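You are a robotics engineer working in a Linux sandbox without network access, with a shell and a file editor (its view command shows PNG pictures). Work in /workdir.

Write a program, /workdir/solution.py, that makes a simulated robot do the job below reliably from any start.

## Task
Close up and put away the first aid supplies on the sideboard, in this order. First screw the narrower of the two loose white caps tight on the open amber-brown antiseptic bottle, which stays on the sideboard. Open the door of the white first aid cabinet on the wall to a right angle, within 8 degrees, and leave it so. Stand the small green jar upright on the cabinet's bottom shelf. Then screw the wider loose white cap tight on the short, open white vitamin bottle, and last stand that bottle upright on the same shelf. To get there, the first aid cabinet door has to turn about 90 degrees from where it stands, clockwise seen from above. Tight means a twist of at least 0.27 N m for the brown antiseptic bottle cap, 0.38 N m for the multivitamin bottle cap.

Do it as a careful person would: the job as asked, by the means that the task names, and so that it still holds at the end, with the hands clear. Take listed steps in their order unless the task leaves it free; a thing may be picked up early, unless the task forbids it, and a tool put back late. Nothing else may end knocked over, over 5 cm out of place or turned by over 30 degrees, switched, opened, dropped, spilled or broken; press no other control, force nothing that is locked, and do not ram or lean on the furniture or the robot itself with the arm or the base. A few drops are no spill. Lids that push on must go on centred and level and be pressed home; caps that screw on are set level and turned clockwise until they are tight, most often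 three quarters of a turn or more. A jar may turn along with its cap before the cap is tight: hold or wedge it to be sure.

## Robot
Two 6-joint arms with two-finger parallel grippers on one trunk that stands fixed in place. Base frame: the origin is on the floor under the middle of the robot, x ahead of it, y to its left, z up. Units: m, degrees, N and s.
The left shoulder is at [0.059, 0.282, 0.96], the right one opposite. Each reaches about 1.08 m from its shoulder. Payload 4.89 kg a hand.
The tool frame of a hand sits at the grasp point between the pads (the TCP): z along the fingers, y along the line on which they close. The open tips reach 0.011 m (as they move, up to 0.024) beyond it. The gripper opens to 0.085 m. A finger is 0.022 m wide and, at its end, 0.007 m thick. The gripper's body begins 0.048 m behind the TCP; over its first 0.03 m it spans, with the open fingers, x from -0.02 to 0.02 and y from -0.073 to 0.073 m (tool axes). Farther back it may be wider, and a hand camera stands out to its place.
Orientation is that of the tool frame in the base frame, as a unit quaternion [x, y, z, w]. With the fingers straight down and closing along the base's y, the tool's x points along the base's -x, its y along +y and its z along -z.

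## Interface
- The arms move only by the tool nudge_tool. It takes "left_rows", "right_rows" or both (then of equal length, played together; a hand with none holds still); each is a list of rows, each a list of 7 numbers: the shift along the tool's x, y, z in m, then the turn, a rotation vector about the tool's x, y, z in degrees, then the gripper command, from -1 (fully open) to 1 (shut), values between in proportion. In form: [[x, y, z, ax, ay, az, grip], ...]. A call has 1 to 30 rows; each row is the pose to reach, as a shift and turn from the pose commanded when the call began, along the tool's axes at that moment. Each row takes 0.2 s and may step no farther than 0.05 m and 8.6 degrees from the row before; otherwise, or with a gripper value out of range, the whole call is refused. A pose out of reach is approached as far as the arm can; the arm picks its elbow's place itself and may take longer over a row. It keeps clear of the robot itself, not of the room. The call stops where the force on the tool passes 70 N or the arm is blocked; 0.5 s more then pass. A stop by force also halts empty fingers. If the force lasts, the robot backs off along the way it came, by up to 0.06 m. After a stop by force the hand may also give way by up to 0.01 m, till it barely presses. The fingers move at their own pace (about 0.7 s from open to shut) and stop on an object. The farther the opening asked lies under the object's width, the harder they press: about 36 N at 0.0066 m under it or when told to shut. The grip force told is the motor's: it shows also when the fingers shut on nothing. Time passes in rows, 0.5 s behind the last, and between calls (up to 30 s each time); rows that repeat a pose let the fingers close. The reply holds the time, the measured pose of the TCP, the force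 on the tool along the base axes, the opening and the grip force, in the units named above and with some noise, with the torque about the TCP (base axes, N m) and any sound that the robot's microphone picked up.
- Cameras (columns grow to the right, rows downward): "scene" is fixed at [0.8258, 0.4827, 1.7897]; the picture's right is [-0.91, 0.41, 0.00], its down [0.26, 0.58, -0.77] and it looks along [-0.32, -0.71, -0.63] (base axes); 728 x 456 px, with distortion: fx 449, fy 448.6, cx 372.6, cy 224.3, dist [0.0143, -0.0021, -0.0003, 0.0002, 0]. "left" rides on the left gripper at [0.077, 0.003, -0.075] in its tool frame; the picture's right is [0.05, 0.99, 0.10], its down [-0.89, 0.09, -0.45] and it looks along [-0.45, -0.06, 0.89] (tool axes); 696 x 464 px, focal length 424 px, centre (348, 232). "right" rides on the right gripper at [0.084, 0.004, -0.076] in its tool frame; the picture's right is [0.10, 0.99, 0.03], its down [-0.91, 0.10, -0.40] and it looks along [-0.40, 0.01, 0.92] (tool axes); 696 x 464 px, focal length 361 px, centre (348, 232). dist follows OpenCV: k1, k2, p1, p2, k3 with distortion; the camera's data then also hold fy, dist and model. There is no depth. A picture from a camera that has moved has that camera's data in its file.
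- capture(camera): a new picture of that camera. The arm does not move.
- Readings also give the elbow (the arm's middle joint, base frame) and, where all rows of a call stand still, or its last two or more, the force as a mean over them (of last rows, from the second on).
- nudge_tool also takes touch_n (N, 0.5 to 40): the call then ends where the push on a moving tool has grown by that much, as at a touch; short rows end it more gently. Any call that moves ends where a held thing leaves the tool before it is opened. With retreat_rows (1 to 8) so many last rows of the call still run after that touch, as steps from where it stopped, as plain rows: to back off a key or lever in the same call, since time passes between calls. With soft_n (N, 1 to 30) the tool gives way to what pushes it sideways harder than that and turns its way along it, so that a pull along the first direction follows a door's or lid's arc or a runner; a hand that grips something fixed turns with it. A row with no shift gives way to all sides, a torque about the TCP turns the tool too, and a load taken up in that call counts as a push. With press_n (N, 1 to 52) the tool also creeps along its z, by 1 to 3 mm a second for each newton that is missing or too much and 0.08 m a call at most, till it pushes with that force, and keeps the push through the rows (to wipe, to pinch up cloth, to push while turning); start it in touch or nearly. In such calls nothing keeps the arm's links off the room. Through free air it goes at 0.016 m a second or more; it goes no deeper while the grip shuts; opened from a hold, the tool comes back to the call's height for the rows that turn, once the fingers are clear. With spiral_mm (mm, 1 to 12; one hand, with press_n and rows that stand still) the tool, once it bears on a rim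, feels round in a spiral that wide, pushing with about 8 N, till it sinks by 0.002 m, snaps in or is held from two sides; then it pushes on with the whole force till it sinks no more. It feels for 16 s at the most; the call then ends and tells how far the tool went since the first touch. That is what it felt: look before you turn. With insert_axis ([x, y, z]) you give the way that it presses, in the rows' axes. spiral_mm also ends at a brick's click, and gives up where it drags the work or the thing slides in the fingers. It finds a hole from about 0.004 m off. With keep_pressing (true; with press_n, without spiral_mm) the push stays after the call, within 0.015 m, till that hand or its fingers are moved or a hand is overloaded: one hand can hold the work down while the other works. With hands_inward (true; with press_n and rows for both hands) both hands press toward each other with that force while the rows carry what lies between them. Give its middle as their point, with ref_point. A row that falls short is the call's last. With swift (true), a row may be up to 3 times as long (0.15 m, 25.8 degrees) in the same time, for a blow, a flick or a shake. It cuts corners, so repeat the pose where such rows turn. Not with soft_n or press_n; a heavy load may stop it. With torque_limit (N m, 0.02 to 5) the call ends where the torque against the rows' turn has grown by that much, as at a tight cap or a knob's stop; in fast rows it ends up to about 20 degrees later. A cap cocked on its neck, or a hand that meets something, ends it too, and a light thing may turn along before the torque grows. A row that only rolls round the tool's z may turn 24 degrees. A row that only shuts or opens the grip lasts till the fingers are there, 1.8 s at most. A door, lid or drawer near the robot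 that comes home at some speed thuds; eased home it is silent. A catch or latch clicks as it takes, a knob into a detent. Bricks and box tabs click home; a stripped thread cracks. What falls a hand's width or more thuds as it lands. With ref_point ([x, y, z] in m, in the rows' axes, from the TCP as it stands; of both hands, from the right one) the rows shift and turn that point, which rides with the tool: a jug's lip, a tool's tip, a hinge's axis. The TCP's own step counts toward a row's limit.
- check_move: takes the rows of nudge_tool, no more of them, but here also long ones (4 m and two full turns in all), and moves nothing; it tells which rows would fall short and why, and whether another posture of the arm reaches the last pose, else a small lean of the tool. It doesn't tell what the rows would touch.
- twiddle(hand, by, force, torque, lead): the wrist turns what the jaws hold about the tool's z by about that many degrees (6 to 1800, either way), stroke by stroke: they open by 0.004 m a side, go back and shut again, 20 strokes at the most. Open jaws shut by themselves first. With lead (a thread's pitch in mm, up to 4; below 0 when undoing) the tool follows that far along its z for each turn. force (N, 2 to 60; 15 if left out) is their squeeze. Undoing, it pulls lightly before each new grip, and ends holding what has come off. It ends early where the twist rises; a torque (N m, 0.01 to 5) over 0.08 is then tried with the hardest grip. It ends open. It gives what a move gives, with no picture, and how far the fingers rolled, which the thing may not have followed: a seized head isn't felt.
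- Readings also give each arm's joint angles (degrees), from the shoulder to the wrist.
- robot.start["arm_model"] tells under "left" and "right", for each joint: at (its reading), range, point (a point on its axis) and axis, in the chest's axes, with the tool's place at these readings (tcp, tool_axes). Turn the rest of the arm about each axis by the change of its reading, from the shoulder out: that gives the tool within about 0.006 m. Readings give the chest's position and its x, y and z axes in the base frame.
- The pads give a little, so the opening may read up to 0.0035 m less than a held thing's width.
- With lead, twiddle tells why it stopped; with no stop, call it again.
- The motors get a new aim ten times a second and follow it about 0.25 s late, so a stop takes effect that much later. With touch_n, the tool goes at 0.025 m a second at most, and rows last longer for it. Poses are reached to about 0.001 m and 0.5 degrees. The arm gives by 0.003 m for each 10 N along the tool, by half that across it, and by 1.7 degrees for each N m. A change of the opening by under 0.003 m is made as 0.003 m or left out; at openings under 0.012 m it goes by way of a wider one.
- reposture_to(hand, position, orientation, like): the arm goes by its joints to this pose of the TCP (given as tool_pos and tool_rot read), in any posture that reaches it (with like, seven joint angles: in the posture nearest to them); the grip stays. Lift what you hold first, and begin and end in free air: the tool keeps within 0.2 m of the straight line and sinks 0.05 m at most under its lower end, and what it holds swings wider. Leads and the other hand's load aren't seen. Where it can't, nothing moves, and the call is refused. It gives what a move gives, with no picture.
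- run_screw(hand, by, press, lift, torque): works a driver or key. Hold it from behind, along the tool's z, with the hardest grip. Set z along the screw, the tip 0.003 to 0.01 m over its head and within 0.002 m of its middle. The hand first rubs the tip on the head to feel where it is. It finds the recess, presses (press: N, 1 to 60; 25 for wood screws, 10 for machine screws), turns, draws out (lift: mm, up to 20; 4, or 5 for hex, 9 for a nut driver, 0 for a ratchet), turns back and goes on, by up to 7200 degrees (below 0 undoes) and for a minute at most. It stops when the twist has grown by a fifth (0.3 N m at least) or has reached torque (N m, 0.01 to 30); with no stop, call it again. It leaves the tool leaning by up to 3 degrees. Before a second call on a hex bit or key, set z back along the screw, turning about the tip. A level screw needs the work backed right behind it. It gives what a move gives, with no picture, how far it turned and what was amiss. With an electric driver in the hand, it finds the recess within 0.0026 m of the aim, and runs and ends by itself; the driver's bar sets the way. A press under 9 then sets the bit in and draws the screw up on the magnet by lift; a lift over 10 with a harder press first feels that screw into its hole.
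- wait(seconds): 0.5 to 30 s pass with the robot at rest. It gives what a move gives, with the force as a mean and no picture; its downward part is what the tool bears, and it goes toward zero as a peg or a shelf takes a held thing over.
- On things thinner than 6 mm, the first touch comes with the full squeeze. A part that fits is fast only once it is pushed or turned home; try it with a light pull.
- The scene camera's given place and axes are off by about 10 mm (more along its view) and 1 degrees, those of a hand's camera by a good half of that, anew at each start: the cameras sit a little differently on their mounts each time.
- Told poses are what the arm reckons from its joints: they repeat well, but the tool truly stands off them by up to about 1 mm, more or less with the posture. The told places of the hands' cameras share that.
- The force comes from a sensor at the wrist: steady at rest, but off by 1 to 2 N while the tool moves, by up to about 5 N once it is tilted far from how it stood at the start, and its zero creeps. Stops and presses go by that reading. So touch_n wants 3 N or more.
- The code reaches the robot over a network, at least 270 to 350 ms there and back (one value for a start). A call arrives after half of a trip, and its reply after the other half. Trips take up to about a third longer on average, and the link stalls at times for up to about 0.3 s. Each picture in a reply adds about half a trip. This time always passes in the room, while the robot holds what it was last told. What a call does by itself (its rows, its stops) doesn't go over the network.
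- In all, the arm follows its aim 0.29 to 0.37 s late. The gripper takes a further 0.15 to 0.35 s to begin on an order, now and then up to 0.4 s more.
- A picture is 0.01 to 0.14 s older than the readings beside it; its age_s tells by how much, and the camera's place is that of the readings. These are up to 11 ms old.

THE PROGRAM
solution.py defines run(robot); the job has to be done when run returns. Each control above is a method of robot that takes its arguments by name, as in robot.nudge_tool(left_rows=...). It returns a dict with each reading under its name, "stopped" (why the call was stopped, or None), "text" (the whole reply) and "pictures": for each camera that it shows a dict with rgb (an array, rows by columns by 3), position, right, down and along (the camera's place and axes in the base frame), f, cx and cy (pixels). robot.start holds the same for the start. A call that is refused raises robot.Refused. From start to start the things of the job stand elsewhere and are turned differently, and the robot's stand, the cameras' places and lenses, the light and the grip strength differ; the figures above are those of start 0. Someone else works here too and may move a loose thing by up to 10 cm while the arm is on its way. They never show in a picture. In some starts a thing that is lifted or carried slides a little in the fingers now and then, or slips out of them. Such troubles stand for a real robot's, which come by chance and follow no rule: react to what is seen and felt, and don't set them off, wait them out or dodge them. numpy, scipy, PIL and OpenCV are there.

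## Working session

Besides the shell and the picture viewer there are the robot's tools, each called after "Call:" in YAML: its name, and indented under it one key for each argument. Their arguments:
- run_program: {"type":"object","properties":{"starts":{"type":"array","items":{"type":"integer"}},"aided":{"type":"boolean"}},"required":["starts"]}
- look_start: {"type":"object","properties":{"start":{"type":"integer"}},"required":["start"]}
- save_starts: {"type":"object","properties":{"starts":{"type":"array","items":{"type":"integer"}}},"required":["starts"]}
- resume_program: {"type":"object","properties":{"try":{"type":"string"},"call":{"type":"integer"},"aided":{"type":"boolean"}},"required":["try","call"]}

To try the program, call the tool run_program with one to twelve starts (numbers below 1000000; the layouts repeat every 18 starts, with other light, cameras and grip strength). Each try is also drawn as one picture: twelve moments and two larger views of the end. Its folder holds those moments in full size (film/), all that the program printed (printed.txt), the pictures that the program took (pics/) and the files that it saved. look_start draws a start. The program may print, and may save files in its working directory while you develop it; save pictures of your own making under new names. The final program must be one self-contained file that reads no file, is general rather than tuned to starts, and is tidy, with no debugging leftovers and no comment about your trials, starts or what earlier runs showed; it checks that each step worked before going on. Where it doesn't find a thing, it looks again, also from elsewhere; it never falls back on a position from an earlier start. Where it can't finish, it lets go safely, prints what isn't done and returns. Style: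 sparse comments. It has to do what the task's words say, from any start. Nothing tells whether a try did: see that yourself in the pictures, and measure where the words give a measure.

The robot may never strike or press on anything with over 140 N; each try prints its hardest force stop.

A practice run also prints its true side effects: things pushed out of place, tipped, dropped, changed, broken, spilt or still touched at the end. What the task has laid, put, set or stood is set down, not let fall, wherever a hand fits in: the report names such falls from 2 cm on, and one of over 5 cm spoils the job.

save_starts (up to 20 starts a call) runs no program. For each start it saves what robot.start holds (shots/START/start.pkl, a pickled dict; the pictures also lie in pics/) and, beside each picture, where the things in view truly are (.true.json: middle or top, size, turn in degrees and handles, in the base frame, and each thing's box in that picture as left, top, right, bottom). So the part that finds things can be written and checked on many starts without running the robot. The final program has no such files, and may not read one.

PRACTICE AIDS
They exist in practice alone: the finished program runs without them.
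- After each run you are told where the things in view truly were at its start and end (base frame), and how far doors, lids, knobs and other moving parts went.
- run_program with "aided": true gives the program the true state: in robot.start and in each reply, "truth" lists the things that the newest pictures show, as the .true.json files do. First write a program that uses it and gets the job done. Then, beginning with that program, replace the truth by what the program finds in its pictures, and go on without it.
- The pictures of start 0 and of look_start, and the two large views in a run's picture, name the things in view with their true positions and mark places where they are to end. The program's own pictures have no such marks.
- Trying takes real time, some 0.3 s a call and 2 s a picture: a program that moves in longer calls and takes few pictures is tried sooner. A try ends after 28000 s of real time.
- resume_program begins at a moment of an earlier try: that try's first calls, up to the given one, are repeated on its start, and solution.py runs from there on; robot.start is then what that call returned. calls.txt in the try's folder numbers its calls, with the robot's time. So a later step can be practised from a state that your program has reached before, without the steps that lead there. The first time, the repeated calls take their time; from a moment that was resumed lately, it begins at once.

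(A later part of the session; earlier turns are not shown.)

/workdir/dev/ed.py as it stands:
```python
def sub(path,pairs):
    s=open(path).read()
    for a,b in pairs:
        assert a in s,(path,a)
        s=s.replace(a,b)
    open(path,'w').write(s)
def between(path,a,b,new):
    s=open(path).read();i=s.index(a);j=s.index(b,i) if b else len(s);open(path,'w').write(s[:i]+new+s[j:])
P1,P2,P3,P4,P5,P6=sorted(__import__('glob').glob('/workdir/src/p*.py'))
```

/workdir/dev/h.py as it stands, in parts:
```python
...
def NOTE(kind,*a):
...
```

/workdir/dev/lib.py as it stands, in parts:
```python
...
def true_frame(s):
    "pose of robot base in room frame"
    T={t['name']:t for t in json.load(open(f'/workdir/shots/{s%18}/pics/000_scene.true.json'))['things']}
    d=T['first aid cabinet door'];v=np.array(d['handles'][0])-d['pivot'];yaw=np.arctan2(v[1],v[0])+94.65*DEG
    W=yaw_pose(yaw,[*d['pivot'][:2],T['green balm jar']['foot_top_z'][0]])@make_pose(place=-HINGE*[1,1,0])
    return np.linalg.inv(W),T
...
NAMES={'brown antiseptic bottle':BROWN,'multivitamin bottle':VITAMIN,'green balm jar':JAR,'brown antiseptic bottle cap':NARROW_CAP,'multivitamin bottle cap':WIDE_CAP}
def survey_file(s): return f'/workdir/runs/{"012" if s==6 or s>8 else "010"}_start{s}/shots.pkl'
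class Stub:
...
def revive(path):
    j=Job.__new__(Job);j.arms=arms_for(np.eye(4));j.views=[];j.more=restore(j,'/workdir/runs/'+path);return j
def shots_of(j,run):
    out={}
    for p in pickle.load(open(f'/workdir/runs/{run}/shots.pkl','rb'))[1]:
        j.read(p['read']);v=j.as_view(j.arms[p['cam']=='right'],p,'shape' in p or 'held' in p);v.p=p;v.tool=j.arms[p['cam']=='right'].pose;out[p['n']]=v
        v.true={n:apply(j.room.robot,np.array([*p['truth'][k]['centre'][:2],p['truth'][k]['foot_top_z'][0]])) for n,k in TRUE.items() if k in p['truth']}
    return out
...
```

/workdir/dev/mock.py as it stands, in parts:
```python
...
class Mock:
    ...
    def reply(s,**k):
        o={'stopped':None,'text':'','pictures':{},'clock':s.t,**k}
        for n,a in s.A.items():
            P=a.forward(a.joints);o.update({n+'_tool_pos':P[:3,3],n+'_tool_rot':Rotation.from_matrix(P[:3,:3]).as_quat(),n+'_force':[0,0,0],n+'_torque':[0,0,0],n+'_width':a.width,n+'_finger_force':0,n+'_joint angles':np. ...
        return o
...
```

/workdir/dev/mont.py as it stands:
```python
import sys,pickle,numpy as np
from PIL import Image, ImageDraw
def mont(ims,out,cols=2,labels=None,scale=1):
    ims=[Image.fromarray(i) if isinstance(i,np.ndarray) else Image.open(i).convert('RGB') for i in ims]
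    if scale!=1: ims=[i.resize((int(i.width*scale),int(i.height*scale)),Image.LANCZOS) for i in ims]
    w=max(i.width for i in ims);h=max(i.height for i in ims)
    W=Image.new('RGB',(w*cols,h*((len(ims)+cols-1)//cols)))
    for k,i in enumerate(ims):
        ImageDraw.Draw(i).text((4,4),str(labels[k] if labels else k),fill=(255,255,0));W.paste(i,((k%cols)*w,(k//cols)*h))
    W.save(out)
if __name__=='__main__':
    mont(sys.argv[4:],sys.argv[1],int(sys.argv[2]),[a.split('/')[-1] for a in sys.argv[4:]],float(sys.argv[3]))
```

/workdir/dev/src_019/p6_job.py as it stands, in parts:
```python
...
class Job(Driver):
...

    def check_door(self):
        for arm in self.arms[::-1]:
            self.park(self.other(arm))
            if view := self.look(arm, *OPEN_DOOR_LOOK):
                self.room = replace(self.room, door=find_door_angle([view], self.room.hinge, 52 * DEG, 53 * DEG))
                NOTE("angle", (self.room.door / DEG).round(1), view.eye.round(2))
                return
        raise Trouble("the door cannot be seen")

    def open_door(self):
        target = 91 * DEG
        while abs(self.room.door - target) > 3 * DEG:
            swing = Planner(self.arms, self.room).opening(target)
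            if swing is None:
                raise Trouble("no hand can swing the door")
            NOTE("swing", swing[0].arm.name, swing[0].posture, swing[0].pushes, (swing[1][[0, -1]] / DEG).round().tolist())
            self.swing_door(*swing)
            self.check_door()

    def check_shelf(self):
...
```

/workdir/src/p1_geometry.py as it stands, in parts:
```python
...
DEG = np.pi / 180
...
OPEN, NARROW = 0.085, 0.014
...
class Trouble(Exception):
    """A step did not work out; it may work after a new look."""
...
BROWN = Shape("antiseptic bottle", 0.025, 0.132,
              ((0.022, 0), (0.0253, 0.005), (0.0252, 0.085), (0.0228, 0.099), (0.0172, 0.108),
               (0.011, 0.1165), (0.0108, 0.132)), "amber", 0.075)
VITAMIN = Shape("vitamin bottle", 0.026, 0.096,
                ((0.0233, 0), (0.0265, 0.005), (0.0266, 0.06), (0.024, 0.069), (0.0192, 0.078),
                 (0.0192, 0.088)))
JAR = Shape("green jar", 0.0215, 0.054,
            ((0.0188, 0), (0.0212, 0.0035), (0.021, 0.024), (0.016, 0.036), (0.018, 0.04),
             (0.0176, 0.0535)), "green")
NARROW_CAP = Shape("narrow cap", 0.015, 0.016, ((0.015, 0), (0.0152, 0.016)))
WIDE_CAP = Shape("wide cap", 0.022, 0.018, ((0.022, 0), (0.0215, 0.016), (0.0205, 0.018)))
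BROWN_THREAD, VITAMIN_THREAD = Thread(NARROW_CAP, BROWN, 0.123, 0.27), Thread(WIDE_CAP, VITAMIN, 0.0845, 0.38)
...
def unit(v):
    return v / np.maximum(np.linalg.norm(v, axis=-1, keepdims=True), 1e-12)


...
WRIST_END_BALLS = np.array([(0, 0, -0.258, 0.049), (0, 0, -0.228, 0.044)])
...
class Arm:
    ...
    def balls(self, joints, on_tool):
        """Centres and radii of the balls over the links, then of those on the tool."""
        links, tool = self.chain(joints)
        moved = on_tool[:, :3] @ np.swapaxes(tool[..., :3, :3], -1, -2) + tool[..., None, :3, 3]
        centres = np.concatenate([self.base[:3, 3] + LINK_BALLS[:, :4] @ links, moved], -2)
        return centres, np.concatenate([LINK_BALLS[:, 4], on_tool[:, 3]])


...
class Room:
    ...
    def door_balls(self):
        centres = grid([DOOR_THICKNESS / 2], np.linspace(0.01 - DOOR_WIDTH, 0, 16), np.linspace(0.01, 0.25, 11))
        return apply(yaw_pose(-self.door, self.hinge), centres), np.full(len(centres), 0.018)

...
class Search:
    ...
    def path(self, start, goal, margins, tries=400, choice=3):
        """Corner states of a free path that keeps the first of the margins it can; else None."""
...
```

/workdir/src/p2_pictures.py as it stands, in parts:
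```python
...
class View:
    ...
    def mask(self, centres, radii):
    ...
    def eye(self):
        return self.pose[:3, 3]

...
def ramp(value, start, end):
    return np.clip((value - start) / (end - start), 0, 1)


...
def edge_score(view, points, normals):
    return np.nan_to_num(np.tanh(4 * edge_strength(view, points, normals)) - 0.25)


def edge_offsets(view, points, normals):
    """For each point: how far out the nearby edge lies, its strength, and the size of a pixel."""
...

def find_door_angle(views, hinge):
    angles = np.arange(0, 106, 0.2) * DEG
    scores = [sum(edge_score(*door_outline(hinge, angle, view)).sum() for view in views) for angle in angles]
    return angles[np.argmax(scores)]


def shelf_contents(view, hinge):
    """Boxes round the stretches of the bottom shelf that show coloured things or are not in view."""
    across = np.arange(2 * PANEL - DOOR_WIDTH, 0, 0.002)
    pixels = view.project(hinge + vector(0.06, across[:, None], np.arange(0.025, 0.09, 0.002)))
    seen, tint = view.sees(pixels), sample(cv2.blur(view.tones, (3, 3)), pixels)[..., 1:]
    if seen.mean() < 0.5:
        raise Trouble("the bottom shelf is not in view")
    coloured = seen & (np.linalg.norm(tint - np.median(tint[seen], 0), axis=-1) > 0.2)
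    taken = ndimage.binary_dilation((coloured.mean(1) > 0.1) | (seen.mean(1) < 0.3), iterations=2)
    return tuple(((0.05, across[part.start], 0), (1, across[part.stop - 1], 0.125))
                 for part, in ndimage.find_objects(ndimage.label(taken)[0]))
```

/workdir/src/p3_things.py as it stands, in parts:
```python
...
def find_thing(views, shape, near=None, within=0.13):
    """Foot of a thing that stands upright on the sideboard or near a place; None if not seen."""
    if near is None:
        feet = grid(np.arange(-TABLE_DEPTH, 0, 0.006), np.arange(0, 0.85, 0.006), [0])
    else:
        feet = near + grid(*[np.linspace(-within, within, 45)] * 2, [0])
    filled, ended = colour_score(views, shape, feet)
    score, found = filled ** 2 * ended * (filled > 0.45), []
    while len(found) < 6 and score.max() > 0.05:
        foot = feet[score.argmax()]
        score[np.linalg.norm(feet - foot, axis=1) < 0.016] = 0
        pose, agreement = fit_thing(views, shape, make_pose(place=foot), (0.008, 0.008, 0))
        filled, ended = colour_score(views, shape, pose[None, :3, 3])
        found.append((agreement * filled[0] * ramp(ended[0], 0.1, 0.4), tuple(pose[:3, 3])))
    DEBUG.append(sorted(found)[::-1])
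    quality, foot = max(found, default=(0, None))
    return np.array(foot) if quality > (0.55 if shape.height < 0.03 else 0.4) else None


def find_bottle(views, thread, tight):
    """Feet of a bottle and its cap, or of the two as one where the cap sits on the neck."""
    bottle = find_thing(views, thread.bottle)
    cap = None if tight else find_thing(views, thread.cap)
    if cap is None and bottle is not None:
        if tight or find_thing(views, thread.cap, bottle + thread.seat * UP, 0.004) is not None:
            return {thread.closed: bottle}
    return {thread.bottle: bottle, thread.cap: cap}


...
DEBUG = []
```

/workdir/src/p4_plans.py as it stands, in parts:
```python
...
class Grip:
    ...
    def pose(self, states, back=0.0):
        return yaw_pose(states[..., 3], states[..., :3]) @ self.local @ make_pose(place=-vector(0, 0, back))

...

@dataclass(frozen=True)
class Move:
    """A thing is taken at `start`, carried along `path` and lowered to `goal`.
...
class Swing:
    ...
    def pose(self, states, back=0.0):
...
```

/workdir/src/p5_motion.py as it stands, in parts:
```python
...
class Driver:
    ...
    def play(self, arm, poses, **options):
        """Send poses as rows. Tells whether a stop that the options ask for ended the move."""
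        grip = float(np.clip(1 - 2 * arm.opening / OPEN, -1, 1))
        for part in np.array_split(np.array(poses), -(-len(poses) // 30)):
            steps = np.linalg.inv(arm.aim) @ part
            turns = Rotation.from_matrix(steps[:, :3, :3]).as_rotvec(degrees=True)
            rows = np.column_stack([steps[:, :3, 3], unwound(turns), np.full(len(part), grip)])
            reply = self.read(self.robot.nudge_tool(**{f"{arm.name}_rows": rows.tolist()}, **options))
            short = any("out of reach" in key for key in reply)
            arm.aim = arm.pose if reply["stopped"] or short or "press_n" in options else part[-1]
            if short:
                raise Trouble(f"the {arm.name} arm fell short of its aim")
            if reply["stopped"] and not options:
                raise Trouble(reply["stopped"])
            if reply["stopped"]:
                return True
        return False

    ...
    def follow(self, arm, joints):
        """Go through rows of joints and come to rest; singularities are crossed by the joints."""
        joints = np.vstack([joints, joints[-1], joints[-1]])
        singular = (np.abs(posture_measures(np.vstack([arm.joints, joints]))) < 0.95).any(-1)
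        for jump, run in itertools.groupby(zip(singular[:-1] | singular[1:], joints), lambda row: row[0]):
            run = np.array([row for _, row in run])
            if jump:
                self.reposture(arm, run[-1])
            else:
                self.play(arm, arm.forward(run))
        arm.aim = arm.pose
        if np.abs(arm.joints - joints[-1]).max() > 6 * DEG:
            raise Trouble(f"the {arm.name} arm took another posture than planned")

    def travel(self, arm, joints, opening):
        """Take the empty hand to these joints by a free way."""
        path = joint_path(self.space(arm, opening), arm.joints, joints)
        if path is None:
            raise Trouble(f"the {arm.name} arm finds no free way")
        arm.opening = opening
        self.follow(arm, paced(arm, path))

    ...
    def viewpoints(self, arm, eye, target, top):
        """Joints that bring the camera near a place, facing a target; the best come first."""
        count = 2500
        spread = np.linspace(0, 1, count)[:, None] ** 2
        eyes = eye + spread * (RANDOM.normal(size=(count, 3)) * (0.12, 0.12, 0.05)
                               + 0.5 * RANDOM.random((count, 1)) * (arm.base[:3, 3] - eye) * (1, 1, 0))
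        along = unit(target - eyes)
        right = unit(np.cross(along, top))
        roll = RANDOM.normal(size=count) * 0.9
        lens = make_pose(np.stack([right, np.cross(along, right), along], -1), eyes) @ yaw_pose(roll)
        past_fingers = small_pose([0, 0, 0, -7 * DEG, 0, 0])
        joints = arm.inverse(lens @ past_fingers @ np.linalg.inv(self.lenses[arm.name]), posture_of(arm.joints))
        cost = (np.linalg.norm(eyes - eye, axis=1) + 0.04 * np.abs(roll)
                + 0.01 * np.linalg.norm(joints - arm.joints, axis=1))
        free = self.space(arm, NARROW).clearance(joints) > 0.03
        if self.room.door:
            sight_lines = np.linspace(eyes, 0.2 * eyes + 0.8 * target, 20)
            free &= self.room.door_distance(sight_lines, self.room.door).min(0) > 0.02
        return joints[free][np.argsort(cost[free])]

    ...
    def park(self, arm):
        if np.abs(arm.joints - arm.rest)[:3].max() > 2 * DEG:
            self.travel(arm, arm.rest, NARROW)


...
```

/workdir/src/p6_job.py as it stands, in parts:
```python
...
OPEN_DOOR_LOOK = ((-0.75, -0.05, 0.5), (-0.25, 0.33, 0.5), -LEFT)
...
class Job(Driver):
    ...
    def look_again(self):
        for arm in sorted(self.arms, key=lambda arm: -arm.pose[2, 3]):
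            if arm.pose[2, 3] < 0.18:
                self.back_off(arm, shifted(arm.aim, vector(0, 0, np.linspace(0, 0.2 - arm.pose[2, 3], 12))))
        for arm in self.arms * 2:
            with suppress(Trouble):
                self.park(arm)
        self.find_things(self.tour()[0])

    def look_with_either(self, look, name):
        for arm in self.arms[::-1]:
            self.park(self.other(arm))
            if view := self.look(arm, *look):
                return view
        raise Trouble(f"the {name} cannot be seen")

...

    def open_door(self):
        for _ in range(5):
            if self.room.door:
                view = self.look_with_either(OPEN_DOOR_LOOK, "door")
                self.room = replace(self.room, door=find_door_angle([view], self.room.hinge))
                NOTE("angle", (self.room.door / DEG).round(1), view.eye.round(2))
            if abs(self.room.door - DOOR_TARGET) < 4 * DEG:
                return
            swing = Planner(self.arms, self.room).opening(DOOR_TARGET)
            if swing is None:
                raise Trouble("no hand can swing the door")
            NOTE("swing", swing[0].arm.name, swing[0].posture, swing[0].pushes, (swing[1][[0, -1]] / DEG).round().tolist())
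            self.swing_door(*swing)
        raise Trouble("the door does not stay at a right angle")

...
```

```bash
cd /workdir && python3 - <<'E'
import sys;sys.path.insert(0,'dev')
from ed import *
between(P2,"def find_door_angle(","def shelf_contents",'''def find_door_angle(view, hinge, expected):
    """Angle at which the door's free edges show. A shut door is told from the carcass by its knob."""
    edges, knob, near = slice(120), slice(160, None), max(expected, 14 * DEG)
    for low, high, part in ((near - 6 * DEG, near + 6 * DEG, edges), (8 * DEG, 106 * DEG, edges), (0, 8 * DEG, knob)):
        angles = np.arange(low, high, 0.2 * DEG)
        outlines = [(view, points[part], normals[part])
                    for _, points, normals in (door_outline(hinge, angle, view) for angle in angles)]
        best = np.argmax([edge_score(*outline).sum() for outline in outlines])
        offset, strength, pixel = edge_offsets(*outlines[best])
        agrees = ramp(np.nan_to_num(strength), 0.03, 0.1) * (np.abs(offset) < 2.5 * pixel)
        if agrees.sum() > 0.55 * (np.isfinite(strength).sum() + 10):
            return angles[best]
    raise Trouble("the door's outline is unclear")


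''')
sub(P1,[('''@dataclass(frozen=True)
class Shape:''','''class NoWay(Trouble):
    """No free way was found, and nothing has moved."""


@dataclass(frozen=True)
class Shape:''')])
sub(P5,[('raise Trouble(f"the {arm.name} arm finds no free way")','raise NoWay(f"the {arm.name} arm finds no free way")'),
("            with suppress(Trouble):\n                self.travel(arm, joints, NARROW)","            with suppress(NoWay):\n                self.travel(arm, joints, NARROW)"),
('''            arm.aim = arm.pose if reply["stopped"] or short or "press_n" in options else part[-1]
''','''            arrived = np.allclose(arm.pose, part[-1], 0, (0.008, 0.008, 0.008, 0.0012))
            arm.aim = part[-1] if arrived and not reply["stopped"] else arm.pose
'''),
("> 6 * DEG:\n            raise Trouble(f\"the {arm.name} arm took","> 20 * DEG:\n            raise Trouble(f\"the {arm.name} arm took"),
('''        cost = (np.linalg.norm(eyes - eye, axis=1) + 0.04 * np.abs(roll)
                + 0.01 * np.linalg.norm(joints - arm.joints, axis=1))
''','''        links = arm.balls(joints, WRIST_END_BALLS)[0] - eyes[:, None]
        in_picture = ramp(np.sum(unit(links) * along[:, None], -1).max(1), 0.7, 0.95)
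        cost = (np.linalg.norm(eyes - eye, axis=1) + 0.04 * np.abs(roll) + 0.5 * in_picture
                + 0.01 * np.linalg.norm(joints - arm.joints, axis=1))
'''),
("        if np.abs(arm.joints - arm.rest)[:3].max() > 2 * DEG:","        if np.abs(arm.joints - arm.rest).max() > 8 * DEG:")])
sub(P6,[('''            if self.room.door:
                view = self.look_with_either(OPEN_DOOR_LOOK, "door")
                self.room = replace(self.room, door=find_door_angle([view], self.room.hinge))
                NOTE("angle", (self.room.door / DEG).round(1), view.eye.round(2))
''','''            self.check_door()
'''),
('''    def open_door(self):''','''    def check_door(self):
        if self.room.door:
            view = self.look_with_either(OPEN_DOOR_LOOK, "door")
            self.room = replace(self.room, door=find_door_angle(view, self.room.hinge, self.room.door))
            NOTE("angle", (self.room.door / DEG).round(1), view.eye.round(2))

    def open_door(self):'''),
('''            with suppress(Trouble):
                self.park(arm)
''','''            with suppress(NoWay):
                self.park(arm)
        self.check_door()
''')])
sub(P3,[("    bottle = find_thing(views, thread.bottle)\n    cap = None if tight else find_thing(views, thread.cap)\n",
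"    cap = None if tight else find_thing(views, thread.cap)\n    bottle = find_thing(views, thread.closed if cap is None else thread.bottle)\n"),
("tuple(pose[:3, 3])))\n    DEBUG.append(sorted(found)[::-1])","tuple(pose[:3, 3])))\n        DEBUG.append((agreement, filled[0], ended[0], pose[:3, 3]))")])
E
cat > dev/t25.py <<'E'
from lib import *
import re
from multiprocessing import Pool
def one(run):
    j=revive(run+'/k0.pkl');V=shots_of(j,run);vs=[v for v in V.values() if 'shape' not in v.p and 'held' not in v.p and v.pose[2,2]<-.4];tours=[[vs[0]]];out=[]
    for v in vs[1:]:
        if v.camera=='left' and tours[-1][-1].camera=='right': tours.append([])
        tours[-1].append(v)
    for t in tours[:3]:
        if len(t)<5: continue
        T=t[-1].true;room=replace(j.room,door=t[-1].p['truth']['first aid cabinet door']['now']*DEG);[v.mask(*room.door_balls()) for v in t]
        for sh in(BROWN,VITAMIN,JAR,NARROW_CAP,WIDE_CAP):
            if sh is BROWN and T[NARROW_CAP.name][2]>.1: sh=BROWN_THREAD.closed
            if sh is VITAMIN and T[WIDE_CAP.name][2]>.05: sh=VITAMIN_THREAD.closed
            DEBUG.clear();find_thing(t,sh);good=[d for d in DEBUG if np.linalg.norm(d[3]-T[sh.name])<.004];bad=[d for d in DEBUG if np.linalg.norm(d[3]-T[sh.name])>.06]
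            q=lambda d:d[0]*d[1]*ramp(d[2],.1,.4);k=sh.name+str(round(sh.height,3))
            if T[sh.name][2]<.01: out.append((k,1,*max(good,key=q,default=(0,0,0))[:3],run,t[-1].p['n']))
            if bad: out.append((k,0,*max(bad,key=q)[:3],run,t[-1].p['n']))
    return out
runs=[r for r in sorted(os.listdir('/workdir/runs')) if r[:3] in sys.argv[1:]]
X=sum(Pool(2).map(one,runs),[])
for k in sorted({x[0] for x in X}):
    for g in(1,0):
        L=sorted([x for x in X if x[:2]==(k,g)],key=lambda x:x[2]*x[3]*ramp(x[4],.1,.4)*(2*g-1))
        print(k,'true' if g else 'false',len(L),' | '.join(f'{x[2]:.2f} {x[3]:.2f} {x[4]:.2f} {x[5][1:3]}_{x[5][9:]}#{x[6]}' for x in L[:4]))
E
cd dev; python3 t25.py 019 024
```

```text
antiseptic bottle0.132 true 24 0.00 0.00 0.00 19_9#199 | 0.58 0.92 0.85 19_8#21 | 0.62 0.92 0.92 19_1#21 | 0.66 0.87 0.94 24_17#21
antiseptic bottle0.132 false 0 
antiseptic bottle0.136 true 9 0.68 0.57 0.93 24_6#138 | 0.56 0.69 0.91 19_4#168 | 0.64 0.62 0.94 24_0#254 | 0.57 0.71 0.91 19_4#188
antiseptic bottle0.136 false 0 
green jar0.054 true 29 0.00 0.00 0.00 19_9#199 | 0.74 0.90 0.46 24_17#21 | 0.73 0.93 0.46 19_1#21 | 0.77 0.90 0.47 19_0#87
green jar0.054 false 0 
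narrow cap0.016 true 24 0.00 0.00 0.00 19_9#199 | 0.78 0.73 0.93 19_9#75 | 0.86 0.97 0.86 24_11#21 | 0.91 0.93 0.92 19_0#142
narrow cap0.016 false 33 0.55 0.87 0.82 24_15#20 | 0.46 0.97 0.69 19_2#49 | 0.45 0.96 0.68 19_1#21 | 0.44 0.97 0.71 19_9#75
vitamin bottle0.096 true 31 0.88 0.50 0.70 19_7#23 | 0.85 0.61 0.78 24_0#22 | 0.86 0.62 0.76 19_0#22 | 0.87 0.67 0.70 24_12#20
vitamin bottle0.096 false 31 0.43 0.87 0.39 19_0#22 | 0.40 0.84 0.40 19_7#23 | 0.39 0.87 0.39 24_0#22 | 0.37 0.80 0.50 24_11#155
vitamin bottle0.099 true 1 0.87 0.95 0.74 19_7#226
vitamin bottle0.099 false 2 0.43 0.89 0.34 24_0#254 | 0.33 0.75 0.55 19_7#226
wide cap0.018 true 31 0.73 0.90 0.74 24_10#23 | 0.84 0.88 0.77 24_14#21 | 0.78 0.95 0.86 24_11#155 | 0.80 0.96 0.84 24_11#21
wide cap0.018 false 33 0.51 0.84 0.96 24_13#20 | 0.44 0.96 0.56 19_9#199 | 0.43 0.97 0.53 19_9#21 | 0.46 0.89 0.46 19_0#22
```

```bash
cd /workdir && wc -l src/*.py && cat src/p3_things.py
```

```text
  496 src/p1_geometry.py
  312 src/p2_pictures.py
  130 src/p3_things.py
  413 src/p4_plans.py
  215 src/p5_motion.py
  381 src/p6_job.py
 1947 total


# ---------------------------------------------------------------- things on the sideboard

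def wood_tones(views):
    """The tones of the sideboard's top in each camera."""
    spots, tones = grid(np.arange(-0.4, 0, 0.01), np.arange(0.02, 0.6, 0.01), [0]), {}
    for view in views:
        pixels = view.project(spots)
        tones.setdefault(view.camera, []).extend(sample(view.tones, pixels[view.sees(pixels)]))
    return {camera: np.median(seen, 0) for camera, seen in tones.items()}


def outline_of(shape, pose, view):
    """The view, with points and outward normals of the outline that a round thing has in it."""
    eye = apply(np.linalg.inv(pose), view.eye)
    radii, heights = np.array(shape.outline).T
    outward, upward = np.r_[0, np.diff(heights), 0], np.r_[-1, -np.diff(radii), 1]
    points, tangents = [], []
    for k, (radius, height) in enumerate(shape.outline):
        ring = circle(radius, height, 48)
        around = unit(ring * (1, 1, 0))
        below, above = (np.sum((outward[j] * around + upward[j] * UP) * (eye - ring), 1) > 0 for j in (k, k + 1))
        points.append(ring[below != above])
        tangents.append(np.cross(UP, around[below != above]) * np.where(above, 1, -1)[below != above, None])
        if k and abs(share := (radius - upward[k] / outward[k] * (eye[2] - height)) / np.hypot(*eye[:2])) < 1:
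            for side in (-1, 1):
                turn = yaw_pose(np.arctan2(eye[1], eye[0]) + side * np.arccos(share))
                low, high = apply(turn, vector(radii[k - 1:k + 1], 0, heights[k - 1:k + 1]))
                points.append(np.linspace(low, high, int(np.linalg.norm(high - low) / 0.002) + 2)[1:-1])
                tangents.append(np.broadcast_to(side * (high - low), points[-1].shape))
    points, tangents = np.vstack(points), np.vstack(tangents)
    sight = unit(eye - points)
    way = points[:, None] + np.arange(0.003, 0.07, 0.003)[:, None] * sight[:, None]
    shown = (np.hypot(way[..., 0], way[..., 1]) > shape.radius_at(way[..., 2]) - 0.0003).all(1)
    return view, apply(pose, points[shown]), unit(np.cross(tangents, sight))[shown] @ pose[:3, :3].T


def colour_score(views, shape, feet):
    """For each place: how well the thing's colour fills its body there, and ends around it."""
    levels = np.linspace(shape.coloured_from + 0.004, 0.8 * shape.height, 3)
    body = np.vstack([circle(0.7 * shape.radius_at(z), z, 6) for z in levels])
    air = np.vstack([circle(shape.radius_at(z) + 0.012, z, 8) for z in (0, shape.height)]
                    + [circle(0.005, shape.height + 0.03, 4)])
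    shares = []
    for points in (body, air):
        total, count = 0, 0.2 * len(points)
        for view in views:
            pixels = view.project(feet[:, None] + points)
            seen = view.sees(pixels)
            total = total + (sample(view.colours[shape.colour], pixels) * seen).sum(1)
            count = count + seen.sum(1)
        shares.append(total / count)
    return shares[0], 1 - shares[1]


def fit_thing(views, shape, pose, spreads):
    """Pose of a thing near a guess, shifted along the guess's axes, and how well its outline fits."""
    outlines = [outline_of(shape, pose, view) for view in views]

    def score(tries):
        return sum(edge_score(view, points + (tries @ pose[:3, :3].T)[:, None], normals).sum(1)
                   for view, points, normals in outlines)

    pose = pose @ make_pose(place=scan(score, np.zeros(3), (spreads, 0.0008)))
    axes = pose[:3, :3].T[np.flatnonzero(spreads)]
    for _ in range(2):
        amounts, agreement = fit_edges([outline_of(shape, pose, view) for view in views], lambda _: axes)
        pose = shifted(pose, amounts @ axes)
    return pose, agreement


def find_thing(views, shape, near=None, within=0.13):
    """Foot of a thing that stands upright on the sideboard or near a place; None if not seen."""
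    if near is None:
        feet = grid(np.arange(-TABLE_DEPTH, 0, 0.006), np.arange(0, 0.85, 0.006), [0])
    else:
        feet = near + grid(*[np.linspace(-within, within, 45)] * 2, [0])
    filled, ended = colour_score(views, shape, feet)
    score, found = filled ** 2 * ended * (filled > 0.45), []
    while len(found) < 6 and score.max() > 0.05:
        foot = feet[score.argmax()]
        score[np.linalg.norm(feet - foot, axis=1) < 0.016] = 0
        pose, agreement = fit_thing(views, shape, make_pose(place=foot), (0.008, 0.008, 0))
        filled, ended = colour_score(views, shape, pose[None, :3, 3])
        found.append((agreement * filled[0] * ramp(ended[0], 0.1, 0.4), tuple(pose[:3, 3])))
        DEBUG.append((agreement, filled[0], ended[0], pose[:3, 3]))
    quality, foot = max(found, default=(0, None))
    return np.array(foot) if quality > (0.55 if shape.height < 0.03 else 0.4) else None


def find_bottle(views, thread, tight):
    """Feet of a bottle and its cap, or of the two as one where the cap sits on the neck."""
    cap = None if tight else find_thing(views, thread.cap)
    bottle = find_thing(views, thread.closed if cap is None else thread.bottle)
    if cap is None and bottle is not None:
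        if tight or find_thing(views, thread.cap, bottle + thread.seat * UP, 0.004) is not None:
            return {thread.closed: bottle}
    return {thread.bottle: bottle, thread.cap: cap}


def is_gone(view, shape, foot):
    """Whether bare wood shows where a thing ought to stand."""
    return colour_score([view], replace(shape, colour="wood", coloured_from=0), foot[None])[0][0] > 0.68


def map_clutter(views, things):
    """Which cells over the sideboard may hold something other than the known things."""
    cells = (FIELD_CORNER + CELL * grid(*map(np.arange, FIELD_CELLS))).reshape(*FIELD_CELLS, 3).astype(np.float32)
    votes = 0
    for view in views:
        bare = cv2.morphologyEx(view.colours["wood"] * view.unmasked, cv2.MORPH_OPEN, np.ones((5, 5)))
        _, patches, sizes, _ = cv2.connectedComponentsWithStats(np.uint8(bare > 0.3))
        votes = votes + sample(bare * (sizes[patches, cv2.CC_STAT_AREA] > 3000), view.project(cells))
    doubtful, ground = votes < 0.8, cells[:, :, 0]
    gap = np.minimum.reduce([post_distance(ground, foot, shape.radius, 1) for shape, foot in things.items()], initial=1)
    covered = (ndimage.binary_fill_holes(doubtful[:, :, 0] | doubtful[:, :, 1]) & (gap > 0.008)
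               & (box_distance(ground, (0.006 - TABLE_DEPTH, 0.006, -1), (-0.006, 9, 1)) < 0))
    solid = ndimage.binary_opening(covered, iterations=3)
    aside = ndimage.distance_transform_edt(~solid) * CELL
    tops = np.logical_and.accumulate(doubtful, 2).sum(2) * CELL * solid
    tops = np.minimum(ndimage.maximum_filter(tops, 13), TALLEST_CLUTTER)
    heights = cells[0, 0, :, 2]
    overhang = np.interp(heights, (0, 0.1, 0.15), (0.002, 0.01, 0.025))
    filled = doubtful & (heights <= tops[..., None]) & (aside[..., None] <= overhang)
    filled[:, :, :3] |= (covered & (gap > 0.02))[..., None]
    return filled


DEBUG = []
```

```bash
cd /workdir && cat src/p6_job.py
```

```text
# ---------------------------------------------------------------- the job

# Where each camera looks from, at what, and where the top of its picture points.
TABLE_LOOKS = {"left": (((-0.45, 0.75, 0.45), (-0.25, 0.65, 0), (-1, 0, 0)),
                        ((-0.36, 0.55, 0.42), (-0.2, 0.35, 0), (-0.5, 1, 0)),
                        ((-0.55, 0.35, 0.45), (-0.22, 0.33, 0), (-1, 0, 0)),
                        ((-0.38, 0.3, 0.42), (-0.12, 0.33, 0), (-1, -0.5, 0))),
               "right": (((-0.33, -0.1, 0.4), (-0.2, 0.15, 0), (-0.4, -1, 0)),
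                         ((-0.38, 0.15, 0.45), (-0.26, 0.16, 0), (-1, 0, 0)),
                         ((-0.4, 0.45, 0.45), (-0.26, 0.48, 0), (-1, 0.5, 0)),
                         ((-0.6, 0.15, 0.38), (-0.2, 0.25, 0), (-1, 0, 0)))}
DOOR_LOOKS = {"left": ((-0.72, 0.45, 0.5), (-0.15, 0.2, 0.53), -LEFT),
              "right": ((-0.72, 0.0, 0.5), (-0.15, 0.2, 0.53), -LEFT)}
OPEN_DOOR_LOOK = ((-0.75, -0.05, 0.5), (-0.25, 0.33, 0.5), -LEFT)
SHELF_LOOK = ((-0.5, 0.2, 0.44), (-0.08, 0.25, 0.37), -LEFT)

SQUEEZE, ATTEMPTS = 0.013, 5


class Job(Driver):
    def __init__(self, robot):
        super().__init__(robot)
        self.turned, self.tight, self.shelved = {BROWN_THREAD: 0, VITAMIN_THREAD: 0}, set(), {}
        self.trail = []  # earlier places of the antiseptic bottle, each with the turn that restores it

    def steps(self):
        return [("finding the supplies", self.survey),
                ("capping the antiseptic bottle", lambda: self.cap(BROWN_THREAD)),
                ("leaving the antiseptic bottle in its place", self.put_back),
                ("getting the jar within reach", lambda: self.plan(Planner.staging, JAR, VITAMIN_THREAD.closed)),
                ("opening the cabinet", self.open_door),
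                ("finding room on the shelf", self.check_shelf),
                ("putting the green jar away", lambda: self.shelve(JAR, VITAMIN_THREAD.closed)),
                ("capping the vitamin bottle", lambda: self.cap(VITAMIN_THREAD)),
                ("putting the vitamin bottle away", lambda: self.shelve(VITAMIN_THREAD.closed)),
                ("checking that the door still stands open", self.open_door)]

    def attempt(self, step):
        for count in range(ATTEMPTS):
            try:
                if count and self.room.hinge is not None:
                    self.look_again()
                return step()
            except (Trouble, self.robot.Refused) as trouble:
                NOTE("trouble", self, trouble)
                if count == ATTEMPTS - 1:
                    raise

    # Looking

    def tour(self, with_door=False):
        """Pictures of the sideboard and the door; later tours take them from other places."""
        table, door, stray = [], [], 0.04 * (len(self.views) > 2)
        for arm in self.arms:
            self.park(self.other(arm))
            table += [self.look(arm, eye + RANDOM.normal(size=3) * (stray, stray, 0), *aim)
                      for eye, *aim in TABLE_LOOKS[arm.name]]
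            door += [self.look(arm, *DOOR_LOOKS[arm.name])] if with_door else []
        return list(filter(None, table)), list(filter(None, door))

    def survey(self):
        if self.arms[0].rest is None:
            self.move_frame(find_sideboard(self.views))
        for arm in self.arms:
            arm.rest = resting_joints(arm, self.other(arm), self.room)
        table, door = self.tour(with_door=True)
        self.views = table + door
        corrections, points = calibrate(self.views)
        self.mounts = {name: mount @ corrections[name] for name, mount in self.mounts.items()}
        self.move_frame(refine_sideboard([self.place(view) for view in self.views], points))
        self.woods = wood_tones(table)
        self.room = replace(self.room, hinge=find_cabinet(door))
        self.find_things(table)

    def find_things(self, views):
        views = [self.place(view).mask(*self.room.door_balls()) for view in views]
        things = {JAR: find_thing(views, JAR)}
        for thread in self.turned:
            things |= find_bottle(views, thread, thread in self.tight)
        things = {shape: foot for shape, foot in things.items() if foot is not None and shape not in self.shelved}
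        self.room = replace(self.room, things=things | self.shelved, clutter=distance_field(map_clutter(views, things)))
        NOTE("things", self)

    def look_again(self):
        for arm in sorted(self.arms, key=lambda arm: -arm.pose[2, 3]):
            if arm.pose[2, 3] < 0.18:
                self.back_off(arm, shifted(arm.aim, vector(0, 0, np.linspace(0, 0.2 - arm.pose[2, 3], 12))))
        for arm in self.arms * 2:
            with suppress(NoWay):
                self.park(arm)
        self.check_door()
        self.find_things(self.tour()[0])

    def look_with_either(self, look, name):
        for arm in self.arms[::-1]:
            self.park(self.other(arm))
            if view := self.look(arm, *look):
                return view
        raise Trouble(f"the {name} cannot be seen")

    def sight(self, view, shape, foot):
        """Where a picture shows a thing that ought to stand at this place."""
        pose, agreement = fit_thing([view], shape, make_pose(place=foot), (0.008, 0.008, 0))
        NOTE("sight", self, view, shape, pose, agreement, foot)
        if agreement < 0.42 or is_gone(view, shape, pose[:3, 3]):
            raise Trouble(f"the {shape.name} is not where it should be")
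        # A level view tells distance poorly, so small shifts along it are not believed.
        ray = unit(foot + shape.height / 2 * UP - view.eye)
        along, doubt = unit(ray * (1, 1, 0)), 0.004 * ramp(abs(ray[2]), 0.6, 0.2)
        return pose[:3, 3] - along * np.clip((pose[:3, 3] - foot) @ along, -doubt, doubt)

    # Handling

    def holds(self, arm, radius):
        return 1.62 * radius < arm.width < 2 * radius + 0.004

    def clasp(self, arm, radius, name):
        self.set_opening(arm, 2 * radius - SQUEEZE)
        if not self.holds(arm, radius):
            NOTE("clasp", arm.width, 2 * radius)
            raise Trouble(f"the {arm.name} hand has missed the {name}")

    @contextmanager
    def hand_at(self, hand, state):
        """Move in from the standoff; let go and draw back afterwards, whatever happens."""
        arm = hand.arm
        try:
            self.line(arm, hand.pose(state, STANDOFF - 0.02), hand.pose(state))
            yield state
        finally:
            self.set_opening(arm, hand.opening)
            away = np.linalg.inv(hand.pose(state)) @ hand.pose(state, np.linspace(0, STANDOFF, 8))
            self.back_off(arm, arm.aim @ away)

    def reach(self, move, foot=None):
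        arm, shape = move.grip.arm, move.grip.shape
        self.travel(arm, move.grip.joints(move.start, STANDOFF), move.grip.opening)
        view = self.capture(arm, close_up=True)
        foot = self.sight(view, shape, self.room.where(shape) if foot is None else foot)
        for other, place in self.room.things.items():
            if other is not shape and is_gone(view, other, place):
                raise Trouble(f"the {other.name} has been moved")
        return self.hand_at(move.grip, np.append(foot, move.start[3]))

    @contextmanager
    def carrying(self, grip, legs):
        """Grip a thing and carry it, checking the grip as it rises. After trouble it is brought back."""
        arm, shape = grip.arm, grip.shape
        rows = np.vstack([paced(arm, *leg, pace=0.6) for leg in legs])
        levels = (arm.forward(rows)[:, 2, 3] - arm.pose[2, 3] + 0.002) // 0.08
        self.clasp(arm, shape.radius, shape.name)
        width = arm.width
        try:
            NOTE("held", self, grip)
            for part in np.split(rows, np.flatnonzero(np.diff(levels) > 0) + 1):
                self.follow(arm, part)
                if abs(arm.width - width) > 0.003:
                    raise Trouble(f"the {shape.name} has slipped")
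            NOTE("held", self, grip)
            yield
            if not self.holds(arm, shape.radius):
                raise Trouble(f"the {shape.name} has slipped out")
        except (Trouble, self.robot.Refused):
            NOTE("held", self, grip)
            self.read(self.robot.wait(seconds=0.5))
            if self.holds(arm, shape.radius):
                self.bring_back(arm, rows, 0.04 if abs(arm.width - width) > 0.003 else 0.02)
            raise

    def bring_back(self, arm, rows, lift):
        """Retrace a carry, keeping that far over its start, and lower the thing till it stands."""
        start = arm.forward(rows[0])
        rows = rows[np.linalg.norm(rows - arm.joints, axis=1).argmin()::-1]
        poses = arm.forward(rows)
        lacking = start[2, 3] + lift - poses[:, 2, 3]
        higher = arm.inverse(shifted(poses, vector(0, 0, lacking)), posture_of(rows[-1]))
        rows = np.where((lacking[:, None] > 0) & np.isfinite(higher[lacking > 0]).all(), higher, rows)
        with suppress(Trouble, self.robot.Refused):
            if self.line(arm, arm.forward(rows[0]), touch_n=10):
                return
            self.follow(arm, rows)
        if arm.width > arm.opening + 0.002:
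            self.creep(arm, shifted(arm.aim, (start[2, 3] - 0.007 - arm.aim[2, 3]) * UP), touch_n=4)

    def set_down(self, move, state):
        grip, arm, shape, legs = move.grip, move.grip.arm, move.grip.shape, move.legs(state)
        into_cabinet, tracked = move.goal[2] > 0, shape.name == BROWN.name
        if into_cabinet:
            legs[-1][0].pop()
        try:
            with self.carrying(grip, legs):
                if into_cabinet and self.creep(arm, grip.pose(move.path[-1]), touch_n=5):
                    raise Trouble(f"the {shape.name} has met the cabinet")
                if not self.creep(arm, grip.pose(raised(move.goal, -0.009)), touch_n=4):
                    raise Trouble(f"the {shape.name} finds no footing")
        finally:
            now = grip.state(arm.pose, move.goal)
            if tracked:
                self.trail = [earlier + (0, 0, 0, state[3] - now[3]) for earlier in self.trail + [state * (1, 1, 0, 0)]]
        NOTE("lower", ((now - move.goal) * 1000)[:3].round(1))
        self.room = self.room.with_thing(shape, (*now[:2], move.goal[2]))
        if into_cabinet:
            self.shelved[shape] = self.room.where(shape)
        return now

    def transfer(self, move):
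        arm, shape = move.grip.arm, move.grip.shape
        self.park(self.other(arm))
        with self.reach(move) as state:
            self.set_down(move, state)
        foot = self.sight(self.capture(arm, close_up=True), shape, self.room.where(shape))
        self.room = self.room.with_thing(shape, foot)

    def plan(self, step, *details):
        """The moves of a step, after making the shifts that prepare it."""
        plan = step(Planner(self.arms, self.room), *details)
        NOTE("plan", plan)
        if plan is None:
            raise Trouble("no free way was found")
        for move in plan[0]:
            self.transfer(move)
        return plan[1]

    # Capping

    def cap(self, thread):
        if thread in self.tight:
            return
        bring, *fetches, turn = self.plan(Planner.capping, thread)
        holder, bottle = bring.grip.arm, bring.grip.shape
        self.park(self.other(holder))
        with self.reach(bring) as state:
            if bring.path:
                state = self.set_down(bring, state)
                self.set_opening(holder, bring.grip.opening)
            self.clasp(holder, bottle.radius, bottle.name)
            self.room = self.room.with_thing(bottle, bring.grip.state(holder.pose, state)[:3] * (1, 1, 0))
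            for fetch in fetches:
                with self.reach(fetch) as lying:
                    self.seat(thread, fetch, lying)
            with self.reach(turn, self.room.where(thread.closed) + thread.seat * UP) as seated:
                self.screw(thread, turn, seated)
            self.tight.add(thread)
            if thread is BROWN_THREAD and bring.path:
                self.park(self.other(holder))
                self.set_down(bring.undone(thread.closed), state)

    def seat(self, thread, move, state):
        """Carry a cap over its bottle, see how both stand, and feel it down onto the neck."""
        grip, arm = move.grip, move.grip.arm
        with self.carrying(grip, move.legs(state)):
            view = self.capture(arm, close_up=True)
            foot = self.room.where(thread.bottle)
            bottle, agreement = fit_thing([view], thread.bottle, make_pose(place=foot), (0.008, 0.008, 0))
            NOTE("sight", self, view, thread.bottle, bottle, agreement, foot)
            foot = bottle[:3, 3] if agreement > 0.42 else foot
            held = arm.pose @ np.linalg.inv(grip.local)
            cap, agreement = fit_thing([view], thread.cap, held, (0.008, 0.001, 0.006))
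            NOTE("sight", self, view, thread.cap, cap, agreement, held[:3, 3])
            if agreement < 0.35:
                raise Trouble(f"the {thread.cap.name} sits askew in the fingers")
            goal = np.append(foot + thread.seat * UP + held[:3, 3] - cap[:3, 3], move.goal[3])

            def height():
                return grip.state(arm.pose, goal)[2] - goal[2]

            self.line(arm, grip.pose(raised(goal, thread.bottle.height - thread.seat + 0.008)))
            touched = self.creep(arm, grip.pose(raised(goal, -0.008)), touch_n=4)
            NOTE("touch", ((grip.state(arm.pose, goal) - goal) * 1000)[:3].round(1))
            if height() > 0.001:
                self.play(arm, [arm.aim] * 3, press_n=8, spiral_mm=7, insert_axis=(-arm.aim[2, :3]).tolist())
                NOTE("spiral", ((grip.state(arm.pose, goal) - goal) * 1000)[:3].round(1))
            if height() > 0.004 or not touched:
                raise Trouble(f"the {thread.cap.name} does not go onto the neck")
        self.room = self.room.without(thread.bottle, thread.cap).with_thing(thread.closed, foot)
        self.turned[thread] = 0

    def screw(self, thread, move, state):
        """Turn a cap stroke by stroke till it is tight. One that binds early is backed off first."""
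        grip, arm = move.grip, move.grip.arm
        helix, sweep = np.array([0, 0, -PITCH / (2 * np.pi), -1]), move.start[3] - move.goal[3]
        for _ in range(int(8 * np.pi / sweep)):
            start = raised(state, helix[2] * min(self.turned[thread], 3 * np.pi))
            stroke = start + np.outer(np.arange(0, sweep + DEG, 5 * DEG), helix)
            self.regrip(grip, stroke, 0)
            idle = arm.torque[2]
            binds = self.play(arm, grip.pose(stroke[1:]), torque_limit=0.2) or arm.torque[2] - idle > 0.2
            now = grip.state(arm.pose, stroke.mean(0))
            self.turned[thread] += start[3] - now[3]
            if binds and self.turned[thread] < 120 * DEG:
                NOTE("cocked", round(self.turned[thread] / DEG), (arm.torque[2] - idle).round(2))
                self.follow(arm, paced(arm, [now, start], grip.joints))
                self.regrip(grip, stroke, -1)
                self.play(arm, grip.pose(stroke[::-1]), torque_limit=1)
                self.turned[thread] = 0
            elif binds and self.tighten(arm, now[:3], idle + 2 * thread.twist):
                NOTE("tight", round(self.turned[thread] / DEG), now[2].round(4), (arm.torque[2] - idle).round(2))
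                return
        raise Trouble(f"the {thread.cap.name} does not get tight")

    def regrip(self, grip, stroke, end):
        self.set_opening(grip.arm, grip.opening)
        self.follow(grip.arm, paced(grip.arm, [grip.state(grip.arm.pose, stroke.mean(0)), stroke[end]], grip.joints))
        self.clasp(grip.arm, grip.shape.radius, grip.shape.name)

    def tighten(self, arm, centre, torque):
        for _ in range(10):
            if arm.torque[2] <= torque:
                self.play(arm, [yaw_pose(-2 * DEG, centre) @ shifted(arm.aim, -centre)])
        return arm.torque[2] > torque

    def put_back(self):
        """Return the antiseptic bottle to its place and heading, by way of earlier places if need be."""
        bottle = BROWN_THREAD.closed
        for _ in range(3):
            if not self.trail or (np.linalg.norm(self.room.where(bottle) - self.trail[0][:3]) < 0.03
                                  and abs(wrapped(self.trail[0][3])) < 15 * DEG):
                return
            self.transfer(*self.plan(Planner.returning, bottle, self.trail))
        raise Trouble(f"the {bottle.name} is not back in its place")

    # The cabinet

    def check_door(self):
        if self.room.door:
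            view = self.look_with_either(OPEN_DOOR_LOOK, "door")
            self.room = replace(self.room, door=find_door_angle(view, self.room.hinge, self.room.door))
            NOTE("angle", (self.room.door / DEG).round(1), view.eye.round(2))

    def open_door(self):
        for _ in range(5):
            self.check_door()
            if abs(self.room.door - DOOR_TARGET) < 4 * DEG:
                return
            swing = Planner(self.arms, self.room).opening(DOOR_TARGET)
            if swing is None:
                raise Trouble("no hand can swing the door")
            NOTE("swing", swing[0].arm.name, swing[0].posture, swing[0].pushes, (swing[1][[0, -1]] / DEG).round().tolist())
            self.swing_door(*swing)
        raise Trouble("the door does not stay at a right angle")

    def swing_door(self, swing, states):
        arm, shares = swing.arm, eased(3 * len(states) + 4) * (len(states) - 1)
        rows = np.column_stack([np.interp(shares, range(len(states)), column) for column in states.T])
        poses = swing.pose(rows)
        self.park(self.other(arm))
        self.travel(arm, swing.joints(states[0], STANDOFF), swing.opening)
        with self.hand_at(swing, states[0]):
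            if not swing.pushes:
                self.clasp(arm, KNOB_RADIUS, "knob")
            try:
                self.play(arm, poses)
            finally:
                reached = np.linalg.norm(poses[:, :3, 3] - arm.pose[:3, 3], axis=1).argmin()
                self.room = replace(self.room, door=rows[reached, 0])

    def check_shelf(self):
        view = self.look_with_either(SHELF_LOOK, "shelf")
        self.room = replace(self.room, shelf_boxes=shelf_contents(view, self.room.hinge))
        NOTE("shelf", view.eye.round(2), [(round(low[1], 3), round(top[1], 3)) for low, top in self.room.shelf_boxes])

    def shelve(self, shape, later=None):
        if shape in self.shelved:
            view = self.look_with_either(SHELF_LOOK, "shelf")
            self.shelved[shape] = self.sight(view, shape, self.shelved.pop(shape))
        else:
            self.transfer(*self.plan(Planner.shelving, shape, later))


def run(robot):
    job = Job(robot)
    steps = job.steps()
    try:
        while steps:
            job.attempt(steps[0][1])
            steps.pop(0)
        print("Both bottles are capped, the cabinet stands open and the supplies are on its bottom shelf.")
    except (Trouble, robot.Refused) as trouble:
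        print(f"Stopped: {trouble}. Not done: {', '.join(name for name, _ in steps)}.")
```

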